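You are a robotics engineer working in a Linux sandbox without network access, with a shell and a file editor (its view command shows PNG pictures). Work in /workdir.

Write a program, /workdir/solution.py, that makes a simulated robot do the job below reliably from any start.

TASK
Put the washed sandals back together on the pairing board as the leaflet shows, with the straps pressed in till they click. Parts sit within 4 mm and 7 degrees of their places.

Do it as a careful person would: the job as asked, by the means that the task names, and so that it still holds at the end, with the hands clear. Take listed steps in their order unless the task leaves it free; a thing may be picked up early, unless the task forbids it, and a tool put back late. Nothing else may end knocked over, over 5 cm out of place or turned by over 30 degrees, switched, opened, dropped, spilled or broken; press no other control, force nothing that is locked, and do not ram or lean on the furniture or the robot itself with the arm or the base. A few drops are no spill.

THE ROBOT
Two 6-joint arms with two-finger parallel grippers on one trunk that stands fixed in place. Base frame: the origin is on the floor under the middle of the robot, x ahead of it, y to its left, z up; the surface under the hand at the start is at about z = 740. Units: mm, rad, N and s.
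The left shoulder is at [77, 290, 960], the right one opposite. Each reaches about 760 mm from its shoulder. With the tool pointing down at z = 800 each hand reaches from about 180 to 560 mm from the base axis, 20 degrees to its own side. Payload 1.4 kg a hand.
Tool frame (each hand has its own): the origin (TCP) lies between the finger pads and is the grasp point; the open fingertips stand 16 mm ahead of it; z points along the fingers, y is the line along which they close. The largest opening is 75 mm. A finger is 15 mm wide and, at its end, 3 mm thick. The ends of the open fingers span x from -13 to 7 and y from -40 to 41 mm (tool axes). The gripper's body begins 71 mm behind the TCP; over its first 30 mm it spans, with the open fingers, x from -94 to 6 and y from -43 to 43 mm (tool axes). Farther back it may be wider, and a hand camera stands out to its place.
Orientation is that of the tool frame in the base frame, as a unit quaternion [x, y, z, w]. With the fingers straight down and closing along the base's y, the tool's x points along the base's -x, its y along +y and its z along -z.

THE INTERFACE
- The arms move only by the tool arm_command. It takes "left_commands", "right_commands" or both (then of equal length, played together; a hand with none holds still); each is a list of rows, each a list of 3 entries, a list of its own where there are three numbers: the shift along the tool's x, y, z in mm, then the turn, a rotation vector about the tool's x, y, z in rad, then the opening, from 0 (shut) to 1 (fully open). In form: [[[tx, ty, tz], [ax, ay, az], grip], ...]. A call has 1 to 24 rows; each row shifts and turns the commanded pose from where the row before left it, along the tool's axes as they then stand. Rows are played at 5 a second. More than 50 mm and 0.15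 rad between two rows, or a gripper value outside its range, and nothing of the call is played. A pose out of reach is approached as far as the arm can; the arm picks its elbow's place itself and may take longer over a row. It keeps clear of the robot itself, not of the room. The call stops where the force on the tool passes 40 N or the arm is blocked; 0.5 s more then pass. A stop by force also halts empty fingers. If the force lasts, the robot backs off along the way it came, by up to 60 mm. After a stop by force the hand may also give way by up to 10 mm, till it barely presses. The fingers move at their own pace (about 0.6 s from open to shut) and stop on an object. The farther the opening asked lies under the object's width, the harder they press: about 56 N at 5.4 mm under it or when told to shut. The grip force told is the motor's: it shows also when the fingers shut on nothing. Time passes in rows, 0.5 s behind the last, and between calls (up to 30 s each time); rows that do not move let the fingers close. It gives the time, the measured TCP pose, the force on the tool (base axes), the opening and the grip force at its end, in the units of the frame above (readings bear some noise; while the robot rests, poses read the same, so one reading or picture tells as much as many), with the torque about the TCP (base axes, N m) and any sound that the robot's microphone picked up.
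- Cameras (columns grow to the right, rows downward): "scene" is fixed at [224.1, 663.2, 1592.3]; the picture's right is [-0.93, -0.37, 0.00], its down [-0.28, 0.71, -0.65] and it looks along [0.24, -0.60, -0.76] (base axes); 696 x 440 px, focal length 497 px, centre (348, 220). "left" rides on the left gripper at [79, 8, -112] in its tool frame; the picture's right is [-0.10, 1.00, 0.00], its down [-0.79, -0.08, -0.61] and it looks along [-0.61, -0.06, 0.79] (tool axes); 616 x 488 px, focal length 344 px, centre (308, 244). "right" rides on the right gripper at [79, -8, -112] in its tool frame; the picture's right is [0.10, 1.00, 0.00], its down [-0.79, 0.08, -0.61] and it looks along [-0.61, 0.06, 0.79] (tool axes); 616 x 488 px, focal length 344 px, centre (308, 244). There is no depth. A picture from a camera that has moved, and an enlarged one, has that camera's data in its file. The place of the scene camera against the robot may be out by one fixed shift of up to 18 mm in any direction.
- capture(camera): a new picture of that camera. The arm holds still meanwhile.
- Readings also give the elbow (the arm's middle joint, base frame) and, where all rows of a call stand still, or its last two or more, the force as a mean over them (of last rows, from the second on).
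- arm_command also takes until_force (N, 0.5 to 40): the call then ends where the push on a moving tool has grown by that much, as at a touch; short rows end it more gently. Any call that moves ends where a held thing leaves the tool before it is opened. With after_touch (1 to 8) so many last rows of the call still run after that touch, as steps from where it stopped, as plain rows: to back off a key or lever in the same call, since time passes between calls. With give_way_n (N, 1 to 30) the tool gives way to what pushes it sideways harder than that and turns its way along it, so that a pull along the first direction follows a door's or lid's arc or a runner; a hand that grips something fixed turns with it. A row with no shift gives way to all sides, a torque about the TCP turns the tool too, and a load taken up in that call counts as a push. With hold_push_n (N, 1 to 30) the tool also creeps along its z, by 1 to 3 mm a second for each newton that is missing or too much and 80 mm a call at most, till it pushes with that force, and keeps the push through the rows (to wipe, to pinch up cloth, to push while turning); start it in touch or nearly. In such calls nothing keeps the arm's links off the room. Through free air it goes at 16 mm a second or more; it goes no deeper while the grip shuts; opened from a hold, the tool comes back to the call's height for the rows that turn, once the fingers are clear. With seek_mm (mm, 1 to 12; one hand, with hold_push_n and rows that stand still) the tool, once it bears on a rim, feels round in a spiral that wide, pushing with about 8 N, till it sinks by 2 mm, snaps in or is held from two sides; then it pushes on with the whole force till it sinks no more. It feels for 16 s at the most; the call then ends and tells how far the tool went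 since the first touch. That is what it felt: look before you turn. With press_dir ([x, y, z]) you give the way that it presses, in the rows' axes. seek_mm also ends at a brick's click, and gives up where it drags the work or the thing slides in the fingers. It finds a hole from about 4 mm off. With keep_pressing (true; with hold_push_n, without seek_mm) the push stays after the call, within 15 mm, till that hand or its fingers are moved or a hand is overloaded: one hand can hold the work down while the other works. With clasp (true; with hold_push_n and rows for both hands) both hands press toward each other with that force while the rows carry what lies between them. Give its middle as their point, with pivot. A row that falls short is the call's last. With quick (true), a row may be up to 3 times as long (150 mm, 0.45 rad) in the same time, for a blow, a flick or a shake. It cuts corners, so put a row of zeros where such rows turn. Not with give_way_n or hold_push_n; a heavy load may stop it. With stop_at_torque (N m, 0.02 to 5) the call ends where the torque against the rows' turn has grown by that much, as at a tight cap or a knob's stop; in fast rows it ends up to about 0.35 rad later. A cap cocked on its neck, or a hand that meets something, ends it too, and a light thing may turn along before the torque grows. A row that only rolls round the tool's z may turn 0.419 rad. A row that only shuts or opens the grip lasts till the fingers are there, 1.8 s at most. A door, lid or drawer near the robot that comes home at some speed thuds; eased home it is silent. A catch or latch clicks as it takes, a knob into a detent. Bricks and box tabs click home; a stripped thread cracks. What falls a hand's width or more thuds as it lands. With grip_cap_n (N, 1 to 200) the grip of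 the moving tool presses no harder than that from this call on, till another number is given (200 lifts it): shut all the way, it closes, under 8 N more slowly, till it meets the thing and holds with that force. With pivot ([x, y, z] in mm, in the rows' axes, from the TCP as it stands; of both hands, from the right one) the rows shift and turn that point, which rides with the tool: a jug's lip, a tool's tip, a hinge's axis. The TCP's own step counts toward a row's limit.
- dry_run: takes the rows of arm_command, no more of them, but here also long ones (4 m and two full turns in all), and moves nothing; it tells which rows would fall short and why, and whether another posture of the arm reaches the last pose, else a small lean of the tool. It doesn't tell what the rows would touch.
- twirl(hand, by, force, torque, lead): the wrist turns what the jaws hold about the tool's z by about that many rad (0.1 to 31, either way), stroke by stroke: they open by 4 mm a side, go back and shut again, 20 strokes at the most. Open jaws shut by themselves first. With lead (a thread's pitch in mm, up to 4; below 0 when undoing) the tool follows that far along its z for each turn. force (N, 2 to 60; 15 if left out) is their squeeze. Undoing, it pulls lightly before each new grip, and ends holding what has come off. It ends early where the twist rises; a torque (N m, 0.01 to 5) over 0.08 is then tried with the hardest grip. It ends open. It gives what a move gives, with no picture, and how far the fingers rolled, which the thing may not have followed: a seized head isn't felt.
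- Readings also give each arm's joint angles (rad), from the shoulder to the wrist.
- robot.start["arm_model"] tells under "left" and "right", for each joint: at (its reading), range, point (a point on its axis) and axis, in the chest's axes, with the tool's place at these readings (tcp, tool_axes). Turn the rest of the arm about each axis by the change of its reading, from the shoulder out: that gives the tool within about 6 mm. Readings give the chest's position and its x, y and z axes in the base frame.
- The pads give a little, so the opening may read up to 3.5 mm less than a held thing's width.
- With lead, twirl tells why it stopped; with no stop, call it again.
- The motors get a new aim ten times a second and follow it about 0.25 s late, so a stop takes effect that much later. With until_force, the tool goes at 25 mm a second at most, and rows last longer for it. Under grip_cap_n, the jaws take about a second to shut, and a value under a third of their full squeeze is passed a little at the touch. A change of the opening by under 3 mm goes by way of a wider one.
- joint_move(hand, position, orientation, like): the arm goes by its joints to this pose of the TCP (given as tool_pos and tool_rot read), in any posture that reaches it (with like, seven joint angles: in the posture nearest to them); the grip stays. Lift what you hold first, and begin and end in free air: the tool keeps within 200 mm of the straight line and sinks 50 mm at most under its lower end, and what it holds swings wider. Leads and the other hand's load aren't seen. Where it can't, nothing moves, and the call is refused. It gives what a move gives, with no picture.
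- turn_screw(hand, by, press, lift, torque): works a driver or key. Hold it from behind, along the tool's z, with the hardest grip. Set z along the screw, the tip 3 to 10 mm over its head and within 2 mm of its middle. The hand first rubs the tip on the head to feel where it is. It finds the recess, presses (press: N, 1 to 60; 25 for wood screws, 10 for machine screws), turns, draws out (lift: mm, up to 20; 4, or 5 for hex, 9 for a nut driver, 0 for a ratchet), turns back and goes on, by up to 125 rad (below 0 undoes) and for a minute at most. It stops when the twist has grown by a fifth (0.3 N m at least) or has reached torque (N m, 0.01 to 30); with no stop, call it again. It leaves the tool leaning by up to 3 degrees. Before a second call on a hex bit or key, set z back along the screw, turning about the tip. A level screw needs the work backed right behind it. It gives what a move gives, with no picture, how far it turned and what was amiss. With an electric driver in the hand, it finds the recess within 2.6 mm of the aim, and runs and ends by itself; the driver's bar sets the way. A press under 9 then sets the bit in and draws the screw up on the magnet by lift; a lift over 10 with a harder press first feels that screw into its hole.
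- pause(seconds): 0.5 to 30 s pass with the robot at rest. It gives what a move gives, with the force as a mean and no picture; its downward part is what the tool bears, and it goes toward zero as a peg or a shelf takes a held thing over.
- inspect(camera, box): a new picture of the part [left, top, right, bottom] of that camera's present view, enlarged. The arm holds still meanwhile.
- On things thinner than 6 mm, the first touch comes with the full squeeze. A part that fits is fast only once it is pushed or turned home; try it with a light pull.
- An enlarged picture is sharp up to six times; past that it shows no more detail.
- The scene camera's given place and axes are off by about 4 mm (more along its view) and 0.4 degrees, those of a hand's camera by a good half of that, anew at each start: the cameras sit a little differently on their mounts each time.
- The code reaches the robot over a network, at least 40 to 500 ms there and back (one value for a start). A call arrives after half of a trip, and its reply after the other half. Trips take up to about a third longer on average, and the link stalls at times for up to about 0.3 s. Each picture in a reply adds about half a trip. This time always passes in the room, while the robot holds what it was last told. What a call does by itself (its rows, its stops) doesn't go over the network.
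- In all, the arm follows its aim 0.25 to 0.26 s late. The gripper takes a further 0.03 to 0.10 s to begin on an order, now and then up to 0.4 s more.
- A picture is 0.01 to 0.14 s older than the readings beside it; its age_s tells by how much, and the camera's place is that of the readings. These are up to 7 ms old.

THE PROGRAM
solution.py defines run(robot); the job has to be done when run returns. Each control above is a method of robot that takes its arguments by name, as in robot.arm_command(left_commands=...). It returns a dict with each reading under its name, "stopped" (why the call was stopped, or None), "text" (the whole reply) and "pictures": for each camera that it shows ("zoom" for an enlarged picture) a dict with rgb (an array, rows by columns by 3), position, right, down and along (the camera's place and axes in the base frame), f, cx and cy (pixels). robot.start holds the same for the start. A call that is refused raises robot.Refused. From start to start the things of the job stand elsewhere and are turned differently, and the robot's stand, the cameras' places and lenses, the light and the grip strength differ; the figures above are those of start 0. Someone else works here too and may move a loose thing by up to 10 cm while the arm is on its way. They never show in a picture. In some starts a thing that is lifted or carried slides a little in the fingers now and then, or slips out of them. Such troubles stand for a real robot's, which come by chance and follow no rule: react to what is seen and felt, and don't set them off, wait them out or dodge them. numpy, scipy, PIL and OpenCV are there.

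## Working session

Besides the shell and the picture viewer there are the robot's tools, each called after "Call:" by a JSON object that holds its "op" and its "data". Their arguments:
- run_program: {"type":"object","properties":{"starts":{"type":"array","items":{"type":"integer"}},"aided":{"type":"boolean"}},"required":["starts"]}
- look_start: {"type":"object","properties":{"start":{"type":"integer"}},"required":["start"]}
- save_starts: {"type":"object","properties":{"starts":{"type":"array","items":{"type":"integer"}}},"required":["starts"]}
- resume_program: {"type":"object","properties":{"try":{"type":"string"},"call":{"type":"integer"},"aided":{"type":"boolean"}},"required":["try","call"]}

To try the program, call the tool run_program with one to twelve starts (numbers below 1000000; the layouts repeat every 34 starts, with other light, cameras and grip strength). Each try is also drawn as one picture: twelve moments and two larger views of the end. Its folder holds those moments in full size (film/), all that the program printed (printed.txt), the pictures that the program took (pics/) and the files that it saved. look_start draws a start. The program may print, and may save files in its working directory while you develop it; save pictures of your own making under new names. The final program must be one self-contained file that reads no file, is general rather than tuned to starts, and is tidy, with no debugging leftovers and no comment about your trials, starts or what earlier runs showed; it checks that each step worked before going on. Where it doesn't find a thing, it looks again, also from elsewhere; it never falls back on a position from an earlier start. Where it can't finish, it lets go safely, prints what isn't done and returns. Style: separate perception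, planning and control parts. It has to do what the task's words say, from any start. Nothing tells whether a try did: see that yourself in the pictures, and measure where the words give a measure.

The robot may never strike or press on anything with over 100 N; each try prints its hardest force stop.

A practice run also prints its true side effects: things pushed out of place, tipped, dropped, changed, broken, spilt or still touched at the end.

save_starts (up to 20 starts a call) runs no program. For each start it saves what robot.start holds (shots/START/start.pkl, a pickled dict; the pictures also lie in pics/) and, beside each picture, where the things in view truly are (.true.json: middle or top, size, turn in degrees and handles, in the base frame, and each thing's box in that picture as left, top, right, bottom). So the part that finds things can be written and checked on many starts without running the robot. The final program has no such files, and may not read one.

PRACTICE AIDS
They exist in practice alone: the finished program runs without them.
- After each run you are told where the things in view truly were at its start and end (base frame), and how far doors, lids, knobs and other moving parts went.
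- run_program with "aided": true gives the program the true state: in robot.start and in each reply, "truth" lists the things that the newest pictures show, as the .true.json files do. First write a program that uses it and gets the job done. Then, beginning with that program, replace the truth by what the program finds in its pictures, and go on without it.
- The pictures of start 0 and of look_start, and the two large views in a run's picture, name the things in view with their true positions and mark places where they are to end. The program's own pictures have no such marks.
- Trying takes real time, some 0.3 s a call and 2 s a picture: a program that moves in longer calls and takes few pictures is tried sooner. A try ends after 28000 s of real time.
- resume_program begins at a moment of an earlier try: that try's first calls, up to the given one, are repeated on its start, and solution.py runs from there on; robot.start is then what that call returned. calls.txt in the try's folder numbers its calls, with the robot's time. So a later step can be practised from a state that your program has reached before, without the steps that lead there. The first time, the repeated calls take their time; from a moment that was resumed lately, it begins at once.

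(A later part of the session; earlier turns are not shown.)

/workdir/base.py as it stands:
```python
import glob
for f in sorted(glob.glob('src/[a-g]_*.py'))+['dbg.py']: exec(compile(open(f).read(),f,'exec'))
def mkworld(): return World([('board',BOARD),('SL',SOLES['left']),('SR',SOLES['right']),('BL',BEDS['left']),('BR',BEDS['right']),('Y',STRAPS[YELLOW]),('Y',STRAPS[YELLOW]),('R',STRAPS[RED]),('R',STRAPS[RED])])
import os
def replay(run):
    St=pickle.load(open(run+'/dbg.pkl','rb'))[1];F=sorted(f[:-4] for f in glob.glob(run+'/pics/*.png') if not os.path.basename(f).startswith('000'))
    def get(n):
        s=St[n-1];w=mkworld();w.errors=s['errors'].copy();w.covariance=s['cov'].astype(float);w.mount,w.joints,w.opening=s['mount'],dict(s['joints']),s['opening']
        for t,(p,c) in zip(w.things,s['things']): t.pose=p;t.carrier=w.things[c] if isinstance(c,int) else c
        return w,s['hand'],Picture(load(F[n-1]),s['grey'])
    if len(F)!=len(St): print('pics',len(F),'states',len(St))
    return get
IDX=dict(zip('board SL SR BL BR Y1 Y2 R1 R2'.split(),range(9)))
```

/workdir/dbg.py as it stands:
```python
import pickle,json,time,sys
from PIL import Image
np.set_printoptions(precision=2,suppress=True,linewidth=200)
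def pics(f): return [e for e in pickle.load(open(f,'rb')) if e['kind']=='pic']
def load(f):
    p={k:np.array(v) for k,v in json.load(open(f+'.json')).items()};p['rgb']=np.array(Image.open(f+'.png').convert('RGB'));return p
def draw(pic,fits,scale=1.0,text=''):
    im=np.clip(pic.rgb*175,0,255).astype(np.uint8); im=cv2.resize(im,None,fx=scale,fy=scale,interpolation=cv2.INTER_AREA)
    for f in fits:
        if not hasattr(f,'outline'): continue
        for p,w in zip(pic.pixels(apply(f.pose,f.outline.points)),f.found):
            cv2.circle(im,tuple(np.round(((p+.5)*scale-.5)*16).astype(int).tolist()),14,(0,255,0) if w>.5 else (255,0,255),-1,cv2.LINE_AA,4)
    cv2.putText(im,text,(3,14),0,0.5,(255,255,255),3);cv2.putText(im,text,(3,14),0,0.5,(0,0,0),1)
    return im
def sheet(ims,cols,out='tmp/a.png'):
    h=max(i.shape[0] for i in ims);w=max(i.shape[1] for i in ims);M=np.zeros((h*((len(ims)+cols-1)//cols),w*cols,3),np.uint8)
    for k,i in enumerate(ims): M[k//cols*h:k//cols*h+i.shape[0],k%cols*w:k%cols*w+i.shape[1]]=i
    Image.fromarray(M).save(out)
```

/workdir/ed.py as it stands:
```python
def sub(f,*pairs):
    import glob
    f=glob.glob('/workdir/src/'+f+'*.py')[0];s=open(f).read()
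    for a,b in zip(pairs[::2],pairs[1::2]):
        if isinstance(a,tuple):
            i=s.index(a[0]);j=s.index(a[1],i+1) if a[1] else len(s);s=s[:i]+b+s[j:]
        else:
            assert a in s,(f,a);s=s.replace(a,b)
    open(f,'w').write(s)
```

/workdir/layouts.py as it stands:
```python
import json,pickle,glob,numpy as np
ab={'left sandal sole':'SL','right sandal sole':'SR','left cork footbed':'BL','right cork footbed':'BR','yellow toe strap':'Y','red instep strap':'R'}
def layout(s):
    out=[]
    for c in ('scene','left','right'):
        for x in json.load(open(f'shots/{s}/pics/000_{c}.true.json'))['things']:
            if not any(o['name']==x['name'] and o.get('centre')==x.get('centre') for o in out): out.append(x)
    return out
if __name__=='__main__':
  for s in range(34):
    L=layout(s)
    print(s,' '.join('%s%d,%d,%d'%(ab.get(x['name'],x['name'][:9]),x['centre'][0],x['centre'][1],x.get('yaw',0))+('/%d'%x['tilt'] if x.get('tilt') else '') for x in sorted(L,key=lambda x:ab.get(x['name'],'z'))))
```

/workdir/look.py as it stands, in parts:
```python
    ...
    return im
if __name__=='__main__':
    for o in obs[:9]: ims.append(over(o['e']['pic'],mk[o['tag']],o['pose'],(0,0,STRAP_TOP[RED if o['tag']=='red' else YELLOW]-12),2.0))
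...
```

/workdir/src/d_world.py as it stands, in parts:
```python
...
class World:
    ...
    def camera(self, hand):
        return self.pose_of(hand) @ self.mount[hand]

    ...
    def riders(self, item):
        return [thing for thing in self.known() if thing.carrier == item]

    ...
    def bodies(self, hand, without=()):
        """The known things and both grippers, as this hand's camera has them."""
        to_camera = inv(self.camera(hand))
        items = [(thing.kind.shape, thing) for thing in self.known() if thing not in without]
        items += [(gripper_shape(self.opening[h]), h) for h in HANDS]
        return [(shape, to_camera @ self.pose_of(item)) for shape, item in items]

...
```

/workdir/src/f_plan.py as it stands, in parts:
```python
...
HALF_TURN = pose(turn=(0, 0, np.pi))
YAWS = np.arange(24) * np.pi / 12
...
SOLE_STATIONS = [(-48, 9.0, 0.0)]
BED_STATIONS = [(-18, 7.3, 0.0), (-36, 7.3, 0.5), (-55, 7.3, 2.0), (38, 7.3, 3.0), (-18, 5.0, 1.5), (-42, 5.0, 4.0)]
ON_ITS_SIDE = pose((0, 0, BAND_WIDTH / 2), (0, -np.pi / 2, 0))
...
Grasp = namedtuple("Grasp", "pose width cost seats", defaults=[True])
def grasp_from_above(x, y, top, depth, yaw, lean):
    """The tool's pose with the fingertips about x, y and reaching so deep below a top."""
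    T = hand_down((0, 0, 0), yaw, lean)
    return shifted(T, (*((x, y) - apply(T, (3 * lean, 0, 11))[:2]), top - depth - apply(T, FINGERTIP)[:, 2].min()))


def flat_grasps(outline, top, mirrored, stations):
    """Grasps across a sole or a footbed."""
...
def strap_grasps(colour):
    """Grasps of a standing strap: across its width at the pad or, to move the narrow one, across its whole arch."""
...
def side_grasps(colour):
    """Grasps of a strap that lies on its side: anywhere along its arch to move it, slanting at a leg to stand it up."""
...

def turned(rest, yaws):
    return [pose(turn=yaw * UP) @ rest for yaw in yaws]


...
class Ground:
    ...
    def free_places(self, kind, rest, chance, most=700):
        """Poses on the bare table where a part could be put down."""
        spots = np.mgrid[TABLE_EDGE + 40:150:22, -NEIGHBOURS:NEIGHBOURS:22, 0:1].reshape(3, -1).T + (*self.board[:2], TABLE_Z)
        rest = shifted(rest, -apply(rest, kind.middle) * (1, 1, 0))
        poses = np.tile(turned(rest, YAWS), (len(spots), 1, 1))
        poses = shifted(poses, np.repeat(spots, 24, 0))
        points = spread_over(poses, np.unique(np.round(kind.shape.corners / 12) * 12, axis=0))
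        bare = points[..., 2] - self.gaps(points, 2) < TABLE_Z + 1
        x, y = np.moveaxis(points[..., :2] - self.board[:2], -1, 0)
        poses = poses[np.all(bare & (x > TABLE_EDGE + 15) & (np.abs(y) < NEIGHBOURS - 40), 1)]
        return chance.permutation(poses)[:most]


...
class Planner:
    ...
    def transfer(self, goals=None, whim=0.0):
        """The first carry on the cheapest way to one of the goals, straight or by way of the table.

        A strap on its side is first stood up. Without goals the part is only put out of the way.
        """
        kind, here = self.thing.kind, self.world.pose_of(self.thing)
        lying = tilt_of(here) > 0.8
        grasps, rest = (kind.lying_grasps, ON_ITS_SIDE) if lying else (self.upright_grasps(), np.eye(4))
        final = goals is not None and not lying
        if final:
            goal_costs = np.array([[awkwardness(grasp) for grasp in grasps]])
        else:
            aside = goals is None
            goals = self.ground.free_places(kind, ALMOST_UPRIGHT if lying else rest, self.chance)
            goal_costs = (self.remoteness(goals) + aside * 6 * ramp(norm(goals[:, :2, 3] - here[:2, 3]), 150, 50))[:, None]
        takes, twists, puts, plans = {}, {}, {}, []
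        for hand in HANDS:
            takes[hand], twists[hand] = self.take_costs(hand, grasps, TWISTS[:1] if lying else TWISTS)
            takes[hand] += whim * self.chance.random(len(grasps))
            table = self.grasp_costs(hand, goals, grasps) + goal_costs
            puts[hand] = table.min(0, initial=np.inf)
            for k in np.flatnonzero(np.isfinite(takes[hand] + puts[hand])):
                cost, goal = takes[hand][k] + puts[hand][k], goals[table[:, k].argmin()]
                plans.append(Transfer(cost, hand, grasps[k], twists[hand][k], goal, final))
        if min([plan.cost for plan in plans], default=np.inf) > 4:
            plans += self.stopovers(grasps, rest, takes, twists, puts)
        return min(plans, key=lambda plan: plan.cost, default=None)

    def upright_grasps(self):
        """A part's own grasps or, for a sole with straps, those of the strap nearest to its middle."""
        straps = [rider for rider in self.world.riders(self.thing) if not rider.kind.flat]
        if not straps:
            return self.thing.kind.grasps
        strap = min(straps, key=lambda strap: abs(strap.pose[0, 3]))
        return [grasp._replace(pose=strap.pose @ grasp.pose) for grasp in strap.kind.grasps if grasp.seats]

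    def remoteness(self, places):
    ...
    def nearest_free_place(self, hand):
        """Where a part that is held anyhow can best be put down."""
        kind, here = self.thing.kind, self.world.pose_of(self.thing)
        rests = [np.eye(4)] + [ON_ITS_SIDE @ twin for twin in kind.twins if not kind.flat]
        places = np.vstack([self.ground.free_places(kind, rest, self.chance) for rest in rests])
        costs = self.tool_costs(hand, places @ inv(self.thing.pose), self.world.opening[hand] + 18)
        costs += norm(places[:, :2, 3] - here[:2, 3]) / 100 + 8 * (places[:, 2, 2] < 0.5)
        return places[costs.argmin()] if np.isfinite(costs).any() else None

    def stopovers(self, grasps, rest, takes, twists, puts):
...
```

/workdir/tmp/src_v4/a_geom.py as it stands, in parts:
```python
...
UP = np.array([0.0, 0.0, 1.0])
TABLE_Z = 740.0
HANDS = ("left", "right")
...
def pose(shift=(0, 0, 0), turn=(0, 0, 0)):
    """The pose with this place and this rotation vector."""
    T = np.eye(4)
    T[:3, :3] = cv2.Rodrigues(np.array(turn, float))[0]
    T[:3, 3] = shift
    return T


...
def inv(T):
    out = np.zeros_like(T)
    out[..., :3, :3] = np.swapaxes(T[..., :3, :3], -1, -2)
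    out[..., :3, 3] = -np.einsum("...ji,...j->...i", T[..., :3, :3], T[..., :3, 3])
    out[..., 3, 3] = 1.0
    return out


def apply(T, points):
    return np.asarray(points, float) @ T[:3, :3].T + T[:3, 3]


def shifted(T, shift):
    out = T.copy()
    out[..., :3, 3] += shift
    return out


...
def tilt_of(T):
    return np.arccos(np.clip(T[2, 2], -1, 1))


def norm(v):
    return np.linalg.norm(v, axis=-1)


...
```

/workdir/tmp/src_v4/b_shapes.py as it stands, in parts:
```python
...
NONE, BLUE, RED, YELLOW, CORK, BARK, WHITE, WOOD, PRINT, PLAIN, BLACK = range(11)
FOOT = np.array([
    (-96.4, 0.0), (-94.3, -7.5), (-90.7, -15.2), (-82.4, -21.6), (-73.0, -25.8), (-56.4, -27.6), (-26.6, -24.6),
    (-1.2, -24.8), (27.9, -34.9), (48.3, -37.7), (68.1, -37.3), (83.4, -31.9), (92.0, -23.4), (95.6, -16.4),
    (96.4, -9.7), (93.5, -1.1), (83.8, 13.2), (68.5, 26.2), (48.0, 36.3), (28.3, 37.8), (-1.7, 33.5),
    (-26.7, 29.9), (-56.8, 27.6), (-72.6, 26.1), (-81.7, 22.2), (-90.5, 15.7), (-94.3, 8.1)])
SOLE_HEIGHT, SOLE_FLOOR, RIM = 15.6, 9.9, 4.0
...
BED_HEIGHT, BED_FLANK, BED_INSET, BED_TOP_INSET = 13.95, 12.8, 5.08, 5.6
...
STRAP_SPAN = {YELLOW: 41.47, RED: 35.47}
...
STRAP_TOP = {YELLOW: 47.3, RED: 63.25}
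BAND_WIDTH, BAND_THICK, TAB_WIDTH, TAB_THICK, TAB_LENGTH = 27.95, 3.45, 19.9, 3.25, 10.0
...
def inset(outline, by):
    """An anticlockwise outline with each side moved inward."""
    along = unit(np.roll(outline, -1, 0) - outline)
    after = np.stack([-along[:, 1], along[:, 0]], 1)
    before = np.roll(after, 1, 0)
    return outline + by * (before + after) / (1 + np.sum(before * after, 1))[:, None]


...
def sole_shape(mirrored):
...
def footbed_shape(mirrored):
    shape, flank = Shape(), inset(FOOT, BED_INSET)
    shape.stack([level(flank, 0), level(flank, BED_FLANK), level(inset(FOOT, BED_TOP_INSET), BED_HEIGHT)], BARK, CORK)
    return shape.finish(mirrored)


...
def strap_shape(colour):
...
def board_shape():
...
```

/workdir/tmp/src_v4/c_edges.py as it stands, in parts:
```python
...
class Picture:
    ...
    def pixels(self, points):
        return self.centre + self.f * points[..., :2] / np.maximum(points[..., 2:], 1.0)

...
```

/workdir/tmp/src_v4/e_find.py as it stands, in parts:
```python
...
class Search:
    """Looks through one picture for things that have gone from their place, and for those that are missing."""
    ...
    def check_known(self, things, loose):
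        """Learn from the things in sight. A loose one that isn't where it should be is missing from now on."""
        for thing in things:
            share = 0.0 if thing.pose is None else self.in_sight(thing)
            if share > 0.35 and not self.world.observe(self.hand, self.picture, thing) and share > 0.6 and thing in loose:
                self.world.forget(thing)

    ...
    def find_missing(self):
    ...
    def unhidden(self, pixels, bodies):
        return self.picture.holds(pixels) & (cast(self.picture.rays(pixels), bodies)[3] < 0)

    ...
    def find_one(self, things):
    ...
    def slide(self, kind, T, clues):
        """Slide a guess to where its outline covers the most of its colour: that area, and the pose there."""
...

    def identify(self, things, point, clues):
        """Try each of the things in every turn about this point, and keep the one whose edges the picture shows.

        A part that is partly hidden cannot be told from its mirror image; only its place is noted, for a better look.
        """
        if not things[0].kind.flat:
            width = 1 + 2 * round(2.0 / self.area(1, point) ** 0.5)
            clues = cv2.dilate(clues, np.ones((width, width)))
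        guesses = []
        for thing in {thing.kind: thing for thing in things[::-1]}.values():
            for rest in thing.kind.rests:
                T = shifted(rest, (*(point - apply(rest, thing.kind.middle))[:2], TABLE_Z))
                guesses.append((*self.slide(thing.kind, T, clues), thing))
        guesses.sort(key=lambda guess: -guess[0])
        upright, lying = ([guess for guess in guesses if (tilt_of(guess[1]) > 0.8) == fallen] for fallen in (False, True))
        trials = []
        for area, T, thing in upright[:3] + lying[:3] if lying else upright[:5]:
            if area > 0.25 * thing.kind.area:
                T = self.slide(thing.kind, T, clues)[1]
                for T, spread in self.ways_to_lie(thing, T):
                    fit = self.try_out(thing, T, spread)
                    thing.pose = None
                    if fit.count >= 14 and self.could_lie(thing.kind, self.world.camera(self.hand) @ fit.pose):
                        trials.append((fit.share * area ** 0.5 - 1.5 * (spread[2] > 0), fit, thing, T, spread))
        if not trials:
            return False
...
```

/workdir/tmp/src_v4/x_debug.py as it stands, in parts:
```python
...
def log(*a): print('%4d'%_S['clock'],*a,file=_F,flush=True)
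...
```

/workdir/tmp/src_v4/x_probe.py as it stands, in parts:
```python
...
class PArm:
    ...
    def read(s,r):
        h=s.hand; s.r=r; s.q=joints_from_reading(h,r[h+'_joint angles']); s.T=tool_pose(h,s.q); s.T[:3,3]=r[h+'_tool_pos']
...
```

Call:
{"op": "run_program", "data": {"starts": [104,113,117,118,121,128,132,135], "aided": true}}

```text
start 104: the program ran to its end; ended at 1053 s after 510 calls; force stops 0; side effects: none; picture: runs/028_start104/film.png
truly, at the start (base frame, mm): left sandal sole middle [476.0, 320.0, 748.0], turned -18.0 degrees; left cork footbed middle [401.0, -244.0, 747.0], turned 0.0 degrees; right sandal sole middle [418.0, -105.0, 748.0], turned -13.0 degrees; right cork footbed middle [325.0, 554.0, 747.0], turned 80.0 degrees; yellow toe strap middle [317.0, 126.0, 765.0], turned -161.0 degrees; red instep strap middle [471.0, 490.0, 772.0], turned -172.0 degrees; yellow toe strap middle [261.0, -13.0, 764.0], turned 179.0 degrees; red instep strap middle [352.0, -346.0, 772.0], turned -148.0 degrees; leaflet middle [675.0, 50.0, 883.0], turned -90.0 degrees
truly, at the end (base frame, mm): left sandal sole middle [457.0, 158.0, 760.0], turned 0.0 degrees; left cork footbed middle [456.0, 158.0, 769.0], turned -1.0 degrees; right sandal sole middle [458.0, 42.0, 760.0], turned 1.0 degrees; right cork footbed middle [458.0, 42.0, 769.0], turned 1.0 degrees; yellow toe strap middle [498.0, 158.0, 782.0], turned -1.0 degrees; red instep strap middle [664.0, 326.0, 772.0], turned 89.0 degrees; yellow toe strap middle [499.0, 42.0, 782.0], turned -180.0 degrees; red instep strap middle [439.0, 159.0, 790.0], turned 0.0 degrees; steel sieve middle [345.0, -535.0, 748.0], turned -90.0 degrees; red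 drain bung middle [442.0, -535.0, 760.0], turned -90.0 degrees; wooden draining board middle [490.0, -535.0, 748.0], turned -90.0 degrees; blue roller brush middle [523.0, -535.0, 771.0], turned -90.0 degrees; red scrap tray middle [440.0, 750.0, 752.0], turned -90.0 degrees; leaflet middle [669.0, -540.0, 883.0], turned -90.0 degrees
left sole: the left arm did not get there: stopped in row 14 (left hand): the held thing left the tool; the commanded pose is now the measured one
right footbed: it is not where it was seen before
left toe strap: forced drop
left instep strap: forced drop
left instep strap: it is not where it was seen before
left instep strap: it is not where it was seen before
right instep strap: it is not where it was seen before
right instep strap: it is not between the fingers
right instep strap: it is not where it was seen before
right instep strap: it is not between the fingers
right instep strap: it is not between the fingers
right instep strap: it is not between the fingers
right instep strap: it is not between the fingers
right instep strap: it is not where it was seen before
right instep strap: it is not where it was seen before
right instep strap: it is not between the fingers
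right instep strap: it is not where it was seen before
right instep strap: it is not where it was seen before
Not done: right instep strap

start 113: the program ran to its end; ended at 664 s after 348 calls; force stops 0; side effects: none; picture: runs/028_start113/film.png
truly, at the start (base frame, mm): left sandal sole middle [474.0, 256.0, 748.0], turned 173.0 degrees; left cork footbed middle [410.0, -398.0, 747.0], turned -74.0 degrees; right sandal sole middle [515.0, -183.0, 748.0], turned -10.0 degrees; right cork footbed middle [494.0, 493.0, 747.0], turned 106.0 degrees; yellow toe strap middle [356.0, -156.0, 764.0], turned 3.0 degrees; red instep strap middle [645.0, 406.0, 772.0], turned -148.0 degrees; yellow toe strap middle [343.0, 54.0, 764.0], turned 24.0 degrees; red instep strap middle [567.0, -328.0, 772.0], turned 36.0 degrees; red scrap tray middle [490.0, 700.0, 752.0], turned -90.0 degrees
truly, at the end (base frame, mm): left sandal sole middle [508.0, 107.0, 760.0], turned 0.0 degrees; left cork footbed middle [508.0, 106.0, 769.0], turned 0.0 degrees; right sandal sole middle [509.0, -8.0, 760.0], turned 0.0 degrees; right cork footbed middle [509.0, -8.0, 769.0], turned 0.0 degrees; yellow toe strap middle [550.0, -9.0, 782.0], turned 0.0 degrees; red instep strap middle [490.0, 107.0, 790.0], turned 0.0 degrees; yellow toe strap middle [549.0, 107.0, 782.0], turned 180.0 degrees; red instep strap middle [491.0, -8.0, 790.0], turned 179.0 degrees; steel sieve middle [395.0, -585.0, 748.0], turned -90.0 degrees; red drain bung middle [492.0, -585.0, 760.0], turned -90.0 degrees; wooden draining board middle [540.0, -585.0, 748.0], turned -90.0 degrees; blue roller brush middle [573.0, -585.0, 771.0], turned -90.0 degrees; red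 scrap tray middle [490.0, 700.0, 752.0], turned -90.0 degrees
left toe strap: forced drop
left instep strap: forced drop
Both sandals are together.

start 117: the program ran to its end; ended at 1676 s after 660 calls; force stops 0; side effects: none; picture: runs/028_start117/film.png
truly, at the start (base frame, mm): left sandal sole middle [413.0, 227.0, 748.0], turned -170.0 degrees; left cork footbed middle [421.0, -386.0, 747.0], turned 154.0 degrees; right sandal sole middle [393.0, -186.0, 748.0], turned -180.0 degrees; right cork footbed middle [402.0, 425.0, 747.0], turned 4.0 degrees; yellow toe strap middle [343.0, 33.0, 764.0], turned -86.0 degrees; red instep strap middle [713.0, 259.0, 772.0], turned 0.0 degrees; yellow toe strap middle [330.0, -65.0, 764.0], turned -1.0 degrees; red instep strap middle [573.0, -215.0, 772.0], turned -98.0 degrees; leaflet middle [719.0, -131.0, 883.0], turned -88.0 degrees
truly, at the end (base frame, mm): left sandal sole middle [508.0, 58.0, 760.0], turned 0.0 degrees; left cork footbed middle [508.0, 57.0, 769.0], turned 0.0 degrees; right sandal sole middle [507.0, -58.0, 760.0], turned 0.0 degrees; right cork footbed middle [507.0, -58.0, 769.0], turned -1.0 degrees; yellow toe strap middle [548.0, -58.0, 782.0], turned 180.0 degrees; red instep strap middle [490.0, 58.0, 790.0], turned 0.0 degrees; yellow toe strap middle [549.0, 58.0, 782.0], turned 1.0 degrees; red instep strap middle [489.0, -58.0, 790.0], turned 0.0 degrees; steel sieve middle [395.0, -635.0, 748.0], turned -90.0 degrees; red drain bung middle [492.0, -635.0, 760.0], turned -90.0 degrees; red scrap tray middle [490.0, 650.0, 752.0], turned -90.0 degrees; wooden draining board middle [540.0, -635.0, 748.0], turned -90.0 degrees; blue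 roller brush middle [573.0, -635.0, 771.0], turned -90.0 degrees
left toe strap: forced drop
right toe strap: no hand can get at it
right toe strap: no hand can get at it
left instep strap: it is not where it was seen before
left instep strap: forced drop
Both sandals are together.

start 118: the program ran to its end; ended at 699 s after 354 calls; force stops 0; side effects: none; picture: runs/028_start118/film.png
truly, at the start (base frame, mm): left sandal sole middle [568.0, 165.0, 748.0], turned -3.0 degrees; left cork footbed middle [499.0, -436.0, 747.0], turned 2.0 degrees; right sandal sole middle [578.0, -252.0, 748.0], turned -166.0 degrees; right cork footbed middle [579.0, 277.0, 747.0], turned 0.0 degrees; yellow toe strap middle [405.0, 70.0, 764.0], turned -143.0 degrees; red instep strap middle [428.0, 410.0, 772.0], turned -151.0 degrees; yellow toe strap middle [385.0, -111.0, 764.0], turned 21.0 degrees; red instep strap middle [409.0, -205.0, 772.0], turned -85.0 degrees
truly, at the end (base frame, mm): left sandal sole middle [559.0, 8.0, 760.0], turned 0.0 degrees; left cork footbed middle [560.0, 8.0, 769.0], turned 0.0 degrees; right sandal sole middle [557.0, -109.0, 760.0], turned 0.0 degrees; right cork footbed middle [557.0, -109.0, 769.0], turned 1.0 degrees; yellow toe strap middle [600.0, 8.0, 782.0], turned 180.0 degrees; red instep strap middle [541.0, 8.0, 790.0], turned 0.0 degrees; yellow toe strap middle [598.0, -109.0, 782.0], turned 180.0 degrees; red instep strap middle [539.0, -109.0, 790.0], turned -179.0 degrees; steel sieve middle [445.0, -685.0, 748.0], turned -90.0 degrees; red scrap tray middle [540.0, 600.0, 752.0], turned -90.0 degrees; red drain bung middle [542.0, -685.0, 760.0], turned -90.0 degrees
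left toe strap: forced drop
left instep strap: forced drop
Both sandals are together.

start 121: the program ran to its end; ended at 1185 s after 495 calls; force stops 0; side effects: none; picture: runs/028_start121/film.png
truly, at the start (base frame, mm): left sandal sole middle [426.0, 148.0, 748.0], turned -8.0 degrees; left cork footbed middle [417.0, -514.0, 747.0], turned -118.0 degrees; right sandal sole middle [511.0, -310.0, 748.0], turned 7.0 degrees; right cork footbed middle [403.0, 360.0, 747.0], turned -81.0 degrees; yellow toe strap middle [338.0, 27.0, 764.0], turned -18.0 degrees; red instep strap middle [644.0, 164.0, 772.0], turned -34.0 degrees; yellow toe strap middle [358.0, -144.0, 764.0], turned 32.0 degrees; red instep strap middle [340.0, -334.0, 772.0], turned -25.0 degrees; leaflet middle [725.0, -110.0, 883.0], turned -90.0 degrees
truly, at the end (base frame, mm): left sandal sole middle [508.0, -42.0, 760.0], turned 0.0 degrees; left cork footbed middle [507.0, -43.0, 769.0], turned 0.0 degrees; right sandal sole middle [508.0, -158.0, 760.0], turned 0.0 degrees; right cork footbed middle [509.0, -158.0, 769.0], turned 0.0 degrees; yellow toe strap middle [363.0, 105.0, 764.0], turned 176.0 degrees; red instep strap middle [644.0, 164.0, 772.0], turned -34.0 degrees; yellow toe strap middle [549.0, -42.0, 782.0], turned 180.0 degrees; red instep strap middle [340.0, -334.0, 772.0], turned -25.0 degrees; red scrap tray middle [490.0, 550.0, 752.0], turned -90.0 degrees; steel sieve middle [395.0, -735.0, 748.0], turned -90.0 degrees; red drain bung middle [492.0, -735.0, 760.0], turned -90.0 degrees
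left footbed: it is not where it was seen before
right footbed: the left arm did not get there: stopped in row 9 (left hand): the held thing left the tool; the commanded pose is now the measured one
right footbed: the right arm did not get there: stopped in row 9 (right hand): the held thing left the tool; the commanded pose is now the measured one
left toe strap: forced drop
right toe strap: it was not found
right toe strap: it was not found
Not done: right toe strap, left instep strap, right instep strap

start 128: the program ran to its end; ended at 1281 s after 476 calls; force stops 0; side effects: none; picture: runs/028_start128/film.png
truly, at the start (base frame, mm): left sandal sole middle [491.0, 211.0, 748.0], turned -6.0 degrees; left cork footbed middle [450.0, -404.0, 747.0], turned 27.0 degrees; right sandal sole middle [498.0, -202.0, 748.0], turned -27.0 degrees; right cork footbed middle [456.0, 423.0, 747.0], turned 110.0 degrees; yellow toe strap middle [345.0, 195.0, 764.0], turned 171.0 degrees; red instep strap middle [726.0, 294.0, 772.0], turned -61.0 degrees; yellow toe strap middle [338.0, -61.0, 764.0], turned -22.0 degrees; red instep strap middle [730.0, -343.0, 772.0], turned -68.0 degrees; steel sieve middle [395.0, -635.0, 748.0], turned -90.0 degrees; red drain bung middle [492.0, -635.0, 760.0], turned -90.0 degrees; wooden draining board middle [540.0, -635.0, 748.0], turned -90.0 degrees; blue roller brush middle [573.0, -635.0, 771.0], turned -90.0 degrees; leaflet middle [719.0, 0.0, 883.0], turned -90.0 degrees
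truly, at the end (base frame, mm): left sandal sole middle [508.0, 58.0, 760.0], turned 0.0 degrees; left cork footbed middle [508.0, 57.0, 769.0], turned 0.0 degrees; right sandal sole middle [508.0, -58.0, 760.0], turned 0.0 degrees; right cork footbed middle [508.0, -57.0, 769.0], turned 0.0 degrees; yellow toe strap middle [634.0, 248.0, 764.0], turned -156.0 degrees; red instep strap middle [726.0, 294.0, 772.0], turned -61.0 degrees; yellow toe strap middle [549.0, 58.0, 782.0], turned 0.0 degrees; red instep strap middle [730.0, -343.0, 772.0], turned -68.0 degrees; steel sieve middle [395.0, -635.0, 748.0], turned -90.0 degrees; red drain bung middle [492.0, -635.0, 760.0], turned -90.0 degrees; red scrap tray middle [490.0, 650.0, 752.0], turned -90.0 degrees; wooden draining board middle [540.0, -635.0, 748.0], turned -90.0 degrees; blue roller brush middle [573.0, -635.0, 771.0], turned -90.0 degrees
left toe strap: forced drop
left toe strap: it is not where it was seen before
right toe strap: it was not found
right toe strap: it was not found
Not done: right toe strap, left instep strap, right instep strap

start 132: the program ran to its end; ended at 1322 s after 516 calls; force stops 0; side effects: none; picture: runs/028_start132/film.png
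truly, at the start (base frame, mm): left sandal sole middle [437.0, 316.0, 748.0], turned 10.0 degrees; left cork footbed middle [497.0, -305.0, 747.0], turned 87.0 degrees; right sandal sole middle [425.0, -126.0, 748.0], turned -13.0 degrees; right cork footbed middle [691.0, 407.0, 747.0], turned -179.0 degrees; yellow toe strap middle [364.0, 450.0, 764.0], turned -120.0 degrees; red instep strap middle [499.0, 563.0, 772.0], turned 153.0 degrees; yellow toe strap middle [345.0, 49.0, 764.0], turned 10.0 degrees; red instep strap middle [586.0, -146.0, 772.0], turned -14.0 degrees; steel sieve middle [395.0, -535.0, 748.0], turned -90.0 degrees; red drain bung middle [492.0, -535.0, 760.0], turned -90.0 degrees; wooden draining board middle [540.0, -535.0, 748.0], turned -90.0 degrees; blue roller brush middle [573.0, -535.0, 771.0], turned -90.0 degrees; leaflet middle [718.0, -540.0, 883.0], turned -90.0 degrees
truly, at the end (base frame, mm): left sandal sole middle [507.0, 157.0, 760.0], turned 0.0 degrees; left cork footbed middle [508.0, 158.0, 769.0], turned 0.0 degrees; right sandal sole middle [508.0, 42.0, 760.0], turned 0.0 degrees; right cork footbed middle [509.0, 41.0, 769.0], turned 0.0 degrees; yellow toe strap middle [428.0, 293.0, 764.0], turned 139.0 degrees; red instep strap middle [499.0, 563.0, 772.0], turned 153.0 degrees; yellow toe strap middle [548.0, 158.0, 782.0], turned -180.0 degrees; red instep strap middle [586.0, -146.0, 772.0], turned -14.0 degrees; steel sieve middle [395.0, -535.0, 748.0], turned -90.0 degrees; red drain bung middle [492.0, -535.0, 760.0], turned -90.0 degrees; wooden draining board middle [540.0, -535.0, 748.0], turned -90.0 degrees; blue roller brush middle [573.0, -535.0, 771.0], turned -90.0 degrees; red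 scrap tray middle [490.0, 750.0, 752.0], turned -90.0 degrees
left toe strap: forced drop
right toe strap: it was not found
right toe strap: it is not where it was seen before
right toe strap: it was not found
Not done: right toe strap, left instep strap, right instep strap

start 135: the program ran to its end; ended at 885 s after 353 calls; force stops 0; side effects: none; picture: runs/028_start135/film.png
truly, at the start (base frame, mm): left sandal sole middle [364.0, 276.0, 748.0], turned -7.0 degrees; left cork footbed middle [408.0, -392.0, 747.0], turned 9.0 degrees; right sandal sole middle [438.0, -182.0, 748.0], turned 14.0 degrees; right cork footbed middle [376.0, 461.0, 747.0], turned 31.0 degrees; yellow toe strap middle [325.0, 130.0, 764.0], turned 178.0 degrees; red instep strap middle [627.0, 369.0, 772.0], turned -167.0 degrees; yellow toe strap middle [276.0, 8.0, 764.0], turned 3.0 degrees; red instep strap middle [673.0, -210.0, 772.0], turned -170.0 degrees; steel sieve middle [345.0, -585.0, 748.0], turned -90.0 degrees; red drain bung middle [442.0, -585.0, 760.0], turned -90.0 degrees; wooden draining board middle [490.0, -585.0, 748.0], turned -90.0 degrees; blue roller brush middle [523.0, -585.0, 771.0], turned -90.0 degrees; leaflet middle [672.0, 99.0, 883.0], turned -91.0 degrees; leaflet middle [669.0, -590.0, 883.0], turned -90.0 degrees
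truly, at the end (base frame, mm): left sandal sole middle [458.0, 107.0, 760.0], turned 0.0 degrees; left cork footbed middle [459.0, 107.0, 769.0], turned 0.0 degrees; right sandal sole middle [460.0, -8.0, 760.0], turned 0.0 degrees; right cork footbed middle [459.0, -8.0, 769.0], turned 0.0 degrees; yellow toe strap middle [499.0, 107.0, 782.0], turned 0.0 degrees; red instep strap middle [441.0, -8.0, 790.0], turned 0.0 degrees; yellow toe strap middle [500.0, -8.0, 782.0], turned 0.0 degrees; red instep strap middle [440.0, 107.0, 790.0], turned -180.0 degrees; steel sieve middle [345.0, -585.0, 748.0], turned -90.0 degrees; red drain bung middle [442.0, -585.0, 760.0], turned -90.0 degrees; wooden draining board middle [490.0, -585.0, 748.0], turned -90.0 degrees; blue roller brush middle [523.0, -585.0, 771.0], turned -90.0 degrees; red scrap tray middle [440.0, 700.0, 752.0], turned -90.0 degrees; leaflet middle [669.0, -590.0, 883.0], turned -90.0 degrees
left toe strap: forced drop
left instep strap: forced drop
Both sandals are together.
```

```bash
cd /workdir && cat > tmp/st.py <<'E'
import pickle,sys,glob
for d in sorted(glob.glob('runs/%s*'%sys.argv[1])):
    T=pickle.load(open(d+'/dbg.pkl','rb'))[2];seen={}
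    for n,t in T.items():
        for x in (t['things'] if isinstance(t,dict) else t) or []:
            if 'strap' in x['name'] and x.get('tilt',0)>25:
                seen.setdefault((x['name'][0],tuple(x['centre']),x['yaw'],x['tilt']),[]).append(n)
    print(d,[(k,v[:4],len(v)) for k,v in seen.items()][:8])
E
python3 tmp/st.py 028 | sed 's/\.0//g'; grep -h FORCED runs/028*/log.txt | tr '\n' ' '
```

```text
runs/028_start104 [(('y', (479, 155, 787), 168, 75), [55, 56, 57], 3), (('y', (478, 156, 831), 161, 76), [58], 1), (('r', (664, 326, 772), 89, 180), [86, 87, 88, 89], 103)]
runs/028_start113 [(('r', (611, 176, 760), 73, 100), [85, 86, 87], 3), (('r', (610, 178, 799), 77, 101), [88], 1), (('r', (507, 250, 790), 46, 91), [89], 1), (('r', (508, 249, 754), -91, 90), [90, 91, 92], 3), (('r', (508, 250, 796), 44, 90), [93], 1)]
runs/028_start117 [(('y', (367, 7, 766), 139, 167), [70, 71, 72], 3), (('y', (369, 9, 767), 144, 165), [73], 1), (('y', (369, 9, 767), 143, 165), [74, 75, 76, 77], 106), (('y', (368, 9, 809), 143, 165), [180], 1), (('y', (488, -275, 787), 112, 91), [181], 1), (('y', (490, -277, 754), 93, 90), [182, 183, 184, 185], 4), (('y', (486, -278, 795), 148, 92), [186], 1)]
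runs/028_start118 [(('y', (535, 143, 754), 152, 90), [58, 59, 60], 3), (('y', (534, 144, 798), -49, 90), [61], 1), (('r', (494, 149, 754), 170, 90), [88, 89, 90], 3), (('r', (493, 150, 796), -13, 93), [91], 1), (('r', (480, 146, 754), 30, 90), [93, 94, 95, 96], 4), (('r', (478, 146, 799), -73, 90), [97], 1)]
runs/028_start121 [(('y', (363, 105, 764), 176, 180), [69, 70, 71, 72], 114)]
runs/028_start128 [(('y', (634, 248, 764), -156, 180), [50, 51, 52, 53], 138)]
runs/028_start132 [(('y', (428, 293, 764), 139, 180), [62, 63, 64, 65], 137)]
runs/028_start135 [(('y', (485, 109, 785), -180, 59), [56, 57, 58], 3), (('y', (483, 109, 828), -180, 58), [59], 1), (('y', (408, 229, 790), 46, 90), [60], 1), (('y', (409, 229, 754), 91, 90), [61, 62, 63], 3), (('y', (409, 231, 800), 84, 92), [64], 1)]
 298 FORCED drop Y2 [506.7 157.  805.6]  466 FORCED drop R1 [463.3 249.3 842.5]  297 FORCED drop Y2 [408.3  90.4 817.6]  422 FORCED drop R2 [509.6 131.4 848.7]  416 FORCED drop Y2 [458.5  48.9 820.3] 1508 FORCED drop R2 [520.7 155.4 820.2]  307 FORCED drop Y2 [555.7  29.1 819.7]  500 FORCED drop R2 [547.2   6.5 822.6]  419 FORCED drop Y2 [502.1 -19.2 824. ]  275 FORCED drop Y1 [540.2  71.6 816.1]  351 FORCED drop Y2 [521.  168.  820.8]  350 FORCED drop Y1 [498.3  99.5 807. ]  623 FORCED drop R1 [483.7 172.3 847.4] 
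```

```bash
cd /workdir && grep -n "lying\|\.rests\|\.grasps\|ON_ITS_SIDE\|tilt_of" src/[a-h]_*.py plantest.py | cut -c1-150
```

```text
src/a_geom.py:64:def tilt_of(T):
src/e_find.py:143:            for rest in thing.kind.rests:
src/e_find.py:147:        upright, lying = ([guess for guess in guesses if (tilt_of(guess[1]) > 0.8) == fallen] for fallen in (False, True))
src/e_find.py:149:        for area, T, thing in upright[:3] + lying[:3] if lying else upright[:5]:
src/f_plan.py:13:ON_ITS_SIDE = pose((0, 0, BAND_WIDTH / 2), (0, -np.pi / 2, 0))
src/f_plan.py:54:    to_strap, arch = inv(ON_ITS_SIDE), strap_arch(colour)
src/f_plan.py:78:    def __init__(self, shape, hue, area, rests, grasps=(), lying_grasps=(), twins=()):
src/f_plan.py:79:        self.shape, self.hue, self.area, self.rests, self.twins = shape, hue, area, rests, [np.eye(4), *twins]
src/f_plan.py:80:        self.grasps, self.lying_grasps = list(grasps), list(lying_grasps)
src/f_plan.py:91:STRAPS = {colour: Kind(strap_shape(colour), colour, 1500, turned(np.eye(4), YAWS[:12]) + turned(ON_ITS_SIDE, YAWS),
src/f_plan.py:226:        lying = tilt_of(here) > 0.8
src/f_plan.py:227:        grasps, rest = (kind.lying_grasps, ON_ITS_SIDE) if lying else (self.upright_grasps(), np.eye(4))
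src/f_plan.py:228:        final = goals is not None and not lying
src/f_plan.py:233:            goals = self.ground.free_places(kind, ALMOST_UPRIGHT if lying else rest, self.chance)
src/f_plan.py:237:            takes[hand], twists[hand] = self.take_costs(hand, grasps, TWISTS[:1] if lying else TWISTS)
src/f_plan.py:252:            return self.thing.kind.grasps
src/f_plan.py:254:        return [grasp._replace(pose=strap.pose @ grasp.pose) for grasp in strap.kind.grasps if grasp.seats]
src/f_plan.py:264:        rests = [np.eye(4)] + [ON_ITS_SIDE @ twin for twin in kind.twins if not kind.flat]
```

```bash
cd /workdir && cat > tmp/e.py <<'E'
from ed import sub
s=open('src/f_plan.py').read()
a=s.index('def turned(rest, yaws)');b=s.index('\n\n# ====',a)
s=s[:a]+'''def back_grasps(colour):
    """Grasps of a strap that lies on its pad, at the end of a leg."""
    top = STRAP_TOP[colour]
    for side in (1, -1):
        for yaw in (0, np.pi):
            for lean in np.radians([-28, -21, 0, 20, 35, 42, 49, 56]):
                T = pose(top * UP, (0, np.pi, 0)) @ grasp_from_above(0, side * STRAP_SPAN[colour], top, 17, yaw, lean)
                yield Grasp(T, 4.0, lean ** 2, False)


def turned(rest, yaws):
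    return [pose(turn=yaw * UP) @ rest for yaw in yaws]


class Kind:
    """One sort of thing: its shape, the hue and area it is found by, and the ways in which it may lie.

    Each of these `ways` is a quarter turn farther from upright than the one before. `twins` are the turns that
    leave the thing the same.
    """

    def __init__(self, shape, hue, area, ways, twins=()):
        self.shape, self.hue, self.area, self.twins = shape, hue, area, [np.eye(4), *twins]
        self.rests = [turned(self.tipped(k * np.pi / 2), yaws) for k, (yaws, _) in enumerate(ways)]
        self.grasps = [list(grasps) for _, grasps in ways]
        self.middle, self.height = (shape.corners.min(0) + shape.corners.max(0)) / 2, np.ptp(shape.corners[:, 2])
        self.flat, self.feet = self.height < 30, shape.corners[shape.corners[:, 2] < 0.1]
        self.underside = np.vstack([self.feet * share for share in (1, 0.7, 0.3)]) if self.flat else shape.corners

    def tipped(self, angle):
        """The pose in which the thing touches the ground when it is tipped backward by this angle."""
        T = pose(turn=(0, -angle, 0))
        return shifted(T, -apply(T, self.shape.corners)[:, 2].min() * UP)

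    def way_of(self, T):
        return min(round(tilt_of(T) / (np.pi / 2)), len(self.rests) - 1)


def sole_kind(mirrored):
    return Kind(sole_shape(mirrored), BLUE, 11500, [(YAWS, flat_grasps(FOOT, SOLE_HEIGHT, mirrored, SOLE_STATIONS))])


def footbed_kind(mirrored):
    grasps = flat_grasps(inset(FOOT, BED_INSET), BED_HEIGHT, mirrored, BED_STATIONS)
    return Kind(footbed_shape(mirrored), CORK, 8500, [(YAWS, grasps)])


def strap_kind(colour):
    ways = [(YAWS[:12], strap_grasps(colour)), (YAWS, side_grasps(colour)), (YAWS[:12], back_grasps(colour))]
    return Kind(strap_shape(colour), colour, 1500, ways, [HALF_TURN])


BOARD = Kind(board_shape(), CORK, 45000, [((-0.12, 0, 0.12), [])])
SOLES = {side: sole_kind(side == "right") for side in HANDS}
BEDS = {side: footbed_kind(side == "right") for side in HANDS}
STRAPS = {colour: strap_kind(colour) for colour in (YELLOW, RED)}
'''+s[b:]
open('src/f_plan.py','w').write(s)
sub('f_','''ON_ITS_SIDE = pose((0, 0, BAND_WIDTH / 2), (0, -np.pi / 2, 0))
ALMOST_UPRIGHT = pose(turn=(0, -0.1, 0))
''','''# How far from upright a part is put down that stood upright, lay on its side or lay on its back.
RIGHTING = (0.0, 0.1, np.pi / 2 + 0.35)
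''','inv(ON_ITS_SIDE), strap_arch','inv(pose(BAND_WIDTH / 2 * UP, (0, -np.pi / 2, 0))), strap_arch',
'''        A strap on its side is first stood up. Without''','''        A fallen strap is first righted, a quarter turn at a time. Without''',
'''        lying = tilt_of(here) > 0.8
        grasps, rest = (kind.lying_grasps, ON_ITS_SIDE) if lying else (self.upright_grasps(), np.eye(4))
        final = goals is not None and not lying
''','''        fallen = kind.way_of(here)
        grasps, final = self.grasps_by_strap() or kind.grasps[fallen], goals is not None and not fallen
''','ALMOST_UPRIGHT if lying else rest,','kind.tipped(RIGHTING[fallen]),','TWISTS[:1] if lying','TWISTS[:1] if fallen',
'self.stopovers(grasps, rest, takes, twists, puts)','self.stopovers(grasps, kind.rests[fallen][0], takes, twists, puts)',
'''    def upright_grasps(self):
        """A part's own grasps or, for a sole with straps, those of the strap nearest to its middle."""
        straps = [rider for rider in self.world.riders(self.thing) if not rider.kind.flat]
        if not straps:
            return self.thing.kind.grasps
        strap = min(straps, key=lambda strap: abs(strap.pose[0, 3]))
        return [grasp._replace(pose=strap.pose @ grasp.pose) for grasp in strap.kind.grasps if grasp.seats]
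''','''    def grasps_by_strap(self):
        """A sole with straps is gripped by the strap that is nearest to its middle."""
        straps = sorted((rider for rider in self.world.riders(self.thing) if not rider.kind.flat),
                        key=lambda strap: abs(strap.pose[0, 3]))
        return [grasp._replace(pose=strap.pose @ grasp.pose)
                for strap in straps[:1] for grasp in strap.kind.grasps[0] if grasp.seats]
''','''        rests = [np.eye(4)] + [ON_ITS_SIDE @ twin for twin in kind.twins if not kind.flat]
        places = np.vstack([self.ground.free_places(kind, rest, self.chance) for rest in rests])
''','''        places = np.vstack([self.ground.free_places(kind, rests[0], self.chance) for rests in kind.rests])
''','''8 * (places[:, 2, 2] < 0.5)''','''8 * (1 - places[:, 2, 2])''',
'''        return chance.permutation(poses)[:most]''','''        return chance.permutation(np.vstack([poses @ twin for twin in kind.twins]))[:most * len(kind.twins)]''')
sub('e_','''        guesses = []
        for thing in {thing.kind: thing for thing in things[::-1]}.values():
            for rest in thing.kind.rests:
                T = shifted(rest, (*(point - apply(rest, thing.kind.middle))[:2], TABLE_Z))
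                guesses.append((*self.slide(thing.kind, T, clues), thing))
        guesses.sort(key=lambda guess: -guess[0])
        upright, lying = ([guess for guess in guesses if (tilt_of(guess[1]) > 0.8) == fallen] for fallen in (False, True))
        trials = []
        for area, T, thing in upright[:3] + lying[:3] if lying else upright[:5]:
''','''        trials = []
        for area, T, thing in self.best_guesses(things, point, clues):
''','''    def identify(self''','''    def best_guesses(self, things, point, clues):
        """For each way to lie, the few turns about this point in which one of the things covers the most colour."""
        sorts, ways = {thing.kind: thing for thing in things[::-1]}, len(things[0].kind.rests)
        for way in range(ways):
            guesses = [(*self.slide(kind, shifted(rest, (*(point - apply(rest, kind.middle))[:2], TABLE_Z)), clues), thing)
                       for kind, thing in sorts.items() for rest in kind.rests[way]]
            yield from sorted(guesses, key=lambda guess: -guess[0])[:5 if ways == 1 else 3]

    def identify(self''')
E
PYTHONPATH=. python3 tmp/e.py; ./mk.sh dbg; cat > tmp/t1.py <<'E'
import sys,pickle,time
exec(open('base.py').read())
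np.set_printoptions(precision=0,suppress=True,linewidth=200)
from multiprocessing import Pool
def one(a):
    run,n,col,tr=a
    w,h,p=replay(run)(n)
    k=STRAPS[col];ts=[t for t in w.things if t.kind is k and t.carrier is None and (t.pose is None or norm(t.pose[:2,3]-tr[0][:2])<90)]
    if not ts: return '-'
    for t in ts: t.pose=None
    px=p.pixels(apply(inv(w.camera(h)),np.array([tr[0]])))
    S=Search(w,h,p)
    if not S.unhidden(px,w.bodies(h))[0] or p.f>400: return '-'
    while S.find_one([t for t in ts if t.pose is None]): pass
    for t in ts:
        if t.pose is not None and norm(apply(t.pose,k.middle)[:2]-tr[0][:2])<60:
            y=np.degrees(np.arctan2(-t.pose[0,1],t.pose[1,1]))
            return '%d:t%.0f/y%.0f/z%.0f'%(n,np.degrees(tilt_of(t.pose)),(y-tr[1]+90)%180-90,apply(t.pose,k.middle)[2]-tr[0][2])
    return '%d:no'%n
if __name__=='__main__':
  with Pool(6) as P:
    for d in sorted(glob.glob('runs/%s*'%sys.argv[1])):
        T=pickle.load(open(d+'/dbg.pkl','rb'))[2];seen={}
        for n,t in T.items():
            for x in (t['things'] if isinstance(t,dict) else t) or []:
                if 'strap' in x['name'] and x.get('tilt',0)>25: seen.setdefault((x['name'][0],tuple(x['centre']),x['yaw'],x['tilt']),[]).append(n)
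        for k,v in seen.items():
            if len(v)>=3: print(d[-3:],k,*[r for r in P.map(one,[(d,n,YELLOW if k[0]=='y' else RED,k[1:]) for n in v[:(40 if k[3]>120 else 2)]]) if r!='-'],flush=True)
E
nproc; time OMP_NUM_THREADS=1 python3 tmp/t1.py 028
```

```text
2
104 ('y', (479.0, 155.0, 787.0), 168.0, 75)
104 ('r', (664.0, 326.0, 772.0), 89.0, 180) 86:t180/y0/z-0 88:t180/y-1/z-0 92:t180/y0/z-0 93:t180/y1/z-0 94:t180/y0/z-0 98:no 99:no 103:no 104:no 105:no 106:no 107:no 108:t180/y-0/z-0 109:t180/y0/z-0 112:t180/y4/z-0 113:t180/y-0/z-0 116:t180/y0/z-0 117:t180/y1/z-0 118:t180/y0/z-0 119:t180/y-0/z-0 120:t180/y0/z-0 121:no 122:t180/y0/z-0 123:t180/y1/z-0 124:t180/y-0/z-0 125:t180/y-0/z-0
113 ('r', (611.0, 176.0, 760.0), 73.0, 100)
113 ('r', (508.0, 249.0, 754.0), -91.0, 90) 90:t90/y1/z-0 91:no
117 ('y', (367.0, 7.0, 766.0), 139.0, 167) 70:t166/y-2/z-1 71:t167/y-2/z-0 72:no
117 ('y', (369.0, 9.0, 767.0), 143.0, 165) 76:t164/y1/z-1 77:t166/y-1/z-0 78:t165/y-1/z-0 89:t166/y-1/z-3 93:t166/y-1/z2 97:t165/y-1/z-1 98:t165/y-0/z-1 99:t166/y-1/z-0 100:t166/y-1/z-1 104:t165/y-1/z0
117 ('y', (490.0, -277.0, 754.0), 93.0, 90) 182:no 183:t90/y-5/z-0
118 ('y', (535.0, 143.0, 754.0), 152.0, 90) 58:t90/y48/z-0 59:no
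118 ('r', (494.0, 149.0, 754.0), 170.0, 90) 88:t90/y-23/z-0 89:t90/y-23/z-0
118 ('r', (480.0, 146.0, 754.0), 30.0, 90) 93:no 94:t90/y-2/z-0
121 ('y', (363.0, 105.0, 764.0), 176.0, 180) 75:t180/y-2/z-0 78:t180/y-2/z-0 79:t180/y-2/z-0 81:t180/y-1/z-0 82:t180/y-2/z-0 85:t180/y-1/z-0 89:t180/y-1/z-0 93:t180/y-1/z-0 97:t180/y-2/z-0 105:t180/y-1/z-0
128 ('y', (634.0, 248.0, 764.0), -156.0, 180) 50:t180/y1/z-0 51:t180/y4/z-0 54:t180/y1/z-0 72:t180/y-0/z-0 73:t180/y-1/z-0 74:t180/y-0/z-0 75:t180/y-1/z-0 76:t180/y-1/z-0 77:t180/y-1/z-0 78:t180/y1/z-0 84:t180/y-0/z-0 85:t180/y-1/z-0 86:t180/y-0/z-0
132 ('y', (428.0, 293.0, 764.0), 139.0, 180) 64:t180/y-3/z-0 72:no 75:t180/y-2/z-0 76:t180/y-2/z-0 83:t180/y-2/z-0 84:t180/y-3/z-0 87:t180/y-2/z-0 88:t180/y-2/z-0 89:t180/y-2/z-0 90:t180/y-2/z-0 94:t180/y-2/z-0 95:t180/y-2/z-0
135 ('y', (485.0, 109.0, 785.0), -180.0, 59)
135 ('y', (409.0, 229.0, 754.0), 91.0, 90) 61:t90/y-1/z-0 62:no
real	0m56.618s
user	1m41.191s
sys	0m2.261s
```

```bash
cd /workdir && cat > tmp/t2.py <<'E'
import sys,pickle,time,re
exec(open('base.py').read())
from multiprocessing import Pool
def one(d):
    g=replay(d);out=[]
    F=re.findall(r'p(\d+) found ([YR]\d) \[(.*?)\] yaw (\S+) tilt (\S+)',open(d+'/log.txt').read())
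    for n in sorted({int(f[0]) for f in F}):
        w,h,p=g(n);S=Search(w,h,p);loose=[t for t in w.riders(None) if t is not w.things[0]]
        S.check_known([w.things[0]]+loose,loose);S.find_missing()
        for f in F:
            if int(f[0])==n:
                t=w.things[IDX[f[1]]]
                out.append('.' if t.pose is not None and abs(np.degrees(tilt_of(t.pose))-float(f[4]))<10 else ' %s p%d %s '%(f[1],n,None if t.pose is None else round(np.degrees(tilt_of(t.pose)))))
    return d[5:]+' '+''.join(out)
if __name__=='__main__':
  with Pool(2) as P: print(*P.map(one,sorted(glob.glob('runs/02[57]*'))),sep='; ')
E
time OMP_NUM_THREADS=1 python3 tmp/t2.py; grep -E '^ *[0-9]+ {1,3}[A-Za-z]' runs/028_start118/log.txt | grep -A14 "drop R" | cut -c1-130;  grep -E '^ *[0-9]+ {1,3}[A-Za-z]' runs/028_start113/log.txt | grep -A10 "drop R" | cut -c1-130
```

```text
025_start39 ........; 025_start41 .....; 025_start58 ....; 025_start61 ....; 025_start62 ..............................; 025_start64 ....; 025_start65 ...................................; 025_start89 ......; 027_start105 ......; 027_start106 .....; 027_start112 ......; 027_start119 .....; 027_start120 ....; 027_start125 ....
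 500 FORCED drop R2 [547.2   6.5 822.6]
 500 MISHAP p87 forced drop
 500 PUT_IN R2 False  [-1.3  4.8 64.5  0.3  0.   0. ]
 513 PICK R2 left cost 3.3 final 0 at 15 lean 5 cant 0 tw 0 from 476,161,147 to 515,127,105
 528   in hand [ 1.  -1.5 -0.1 -2.3 -2.5 -0.9] width 8.3 reaches 1
 555 PICK R2 left cost 2.7 final 0 at 14 lean 50 cant 0 tw 0 from 517,155,28 to 494,149,90
 569   in hand [-0.3  0.9 -0.2  0.7 -0.  -0.1] width 2.9 reaches 1
 587 PICK R2 left cost 1.7 final 1 at -0 lean 35 cant 10 tw 0 from 494,150,90 to 548,2,-1
 604   in hand [ 2.8 -1.7  1.2 -0.5 -3.  -0.3] width 27.2 reaches 1
 626 TOLD left None ['heard: snap']
 629   centred [ 1.1  1.   0.8 -0.2  0.1  0.2]
 636 PUT_IN R2 True ssDbPP/b [0. 0. 0. 0. 0. 0.]
 636 PICK R1 right cost 0.2 final 1 at -0 lean -14 cant 0 tw 0 from 413,-211,94 to 544,-116,-1
 658   in hand [-0.6  1.5  1.8  0.6  0.6 -0. ] width 27.4 reaches 1
 679 TOLD right None ['heard: snap']
 422 FORCED drop R2 [509.6 131.4 848.7]
 422 MISHAP p84 forced drop
 422 PUT_IN R2 False  [16.3 14.1 90.3 -0.2 -1.   1.8]
 435 PICK R2 left cost 12.3 final 0 at 16 lean 18 cant -6 tw 0 from 600,166,-134 to 510,232,-90
 449   SLID p88 load R2 0.89/126 [ 1.6  1.6  2.7  3.1 -1.  -1.4] 
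 449   in hand [ 1.8  1.4  1.4  3.1 -0.9 -1.5] width 3.4 reaches 1
 462 PICK R2 left cost 2.8 final 0 at 14 lean 50 cant -0 tw 0 from 508,229,-90 to 443,245,105
 484   in hand [-2.1 -0.8  0.3 -0.4  0.6 -0. ] width 2.7 reaches 1
 525 PICK R1 left cost 0.3 final 1 at -0 lean 14 cant 0 tw 0 from 443,243,102 to 494,118,1
 539   in hand [ 0.4  0.1 -0.8  0.6 -0.4 -0.1] width 27.3 reaches 1
 565 TOLD left None ['heard: snap']
real	1m58.255s
user	3m40.881s
sys	0m0.741s
```

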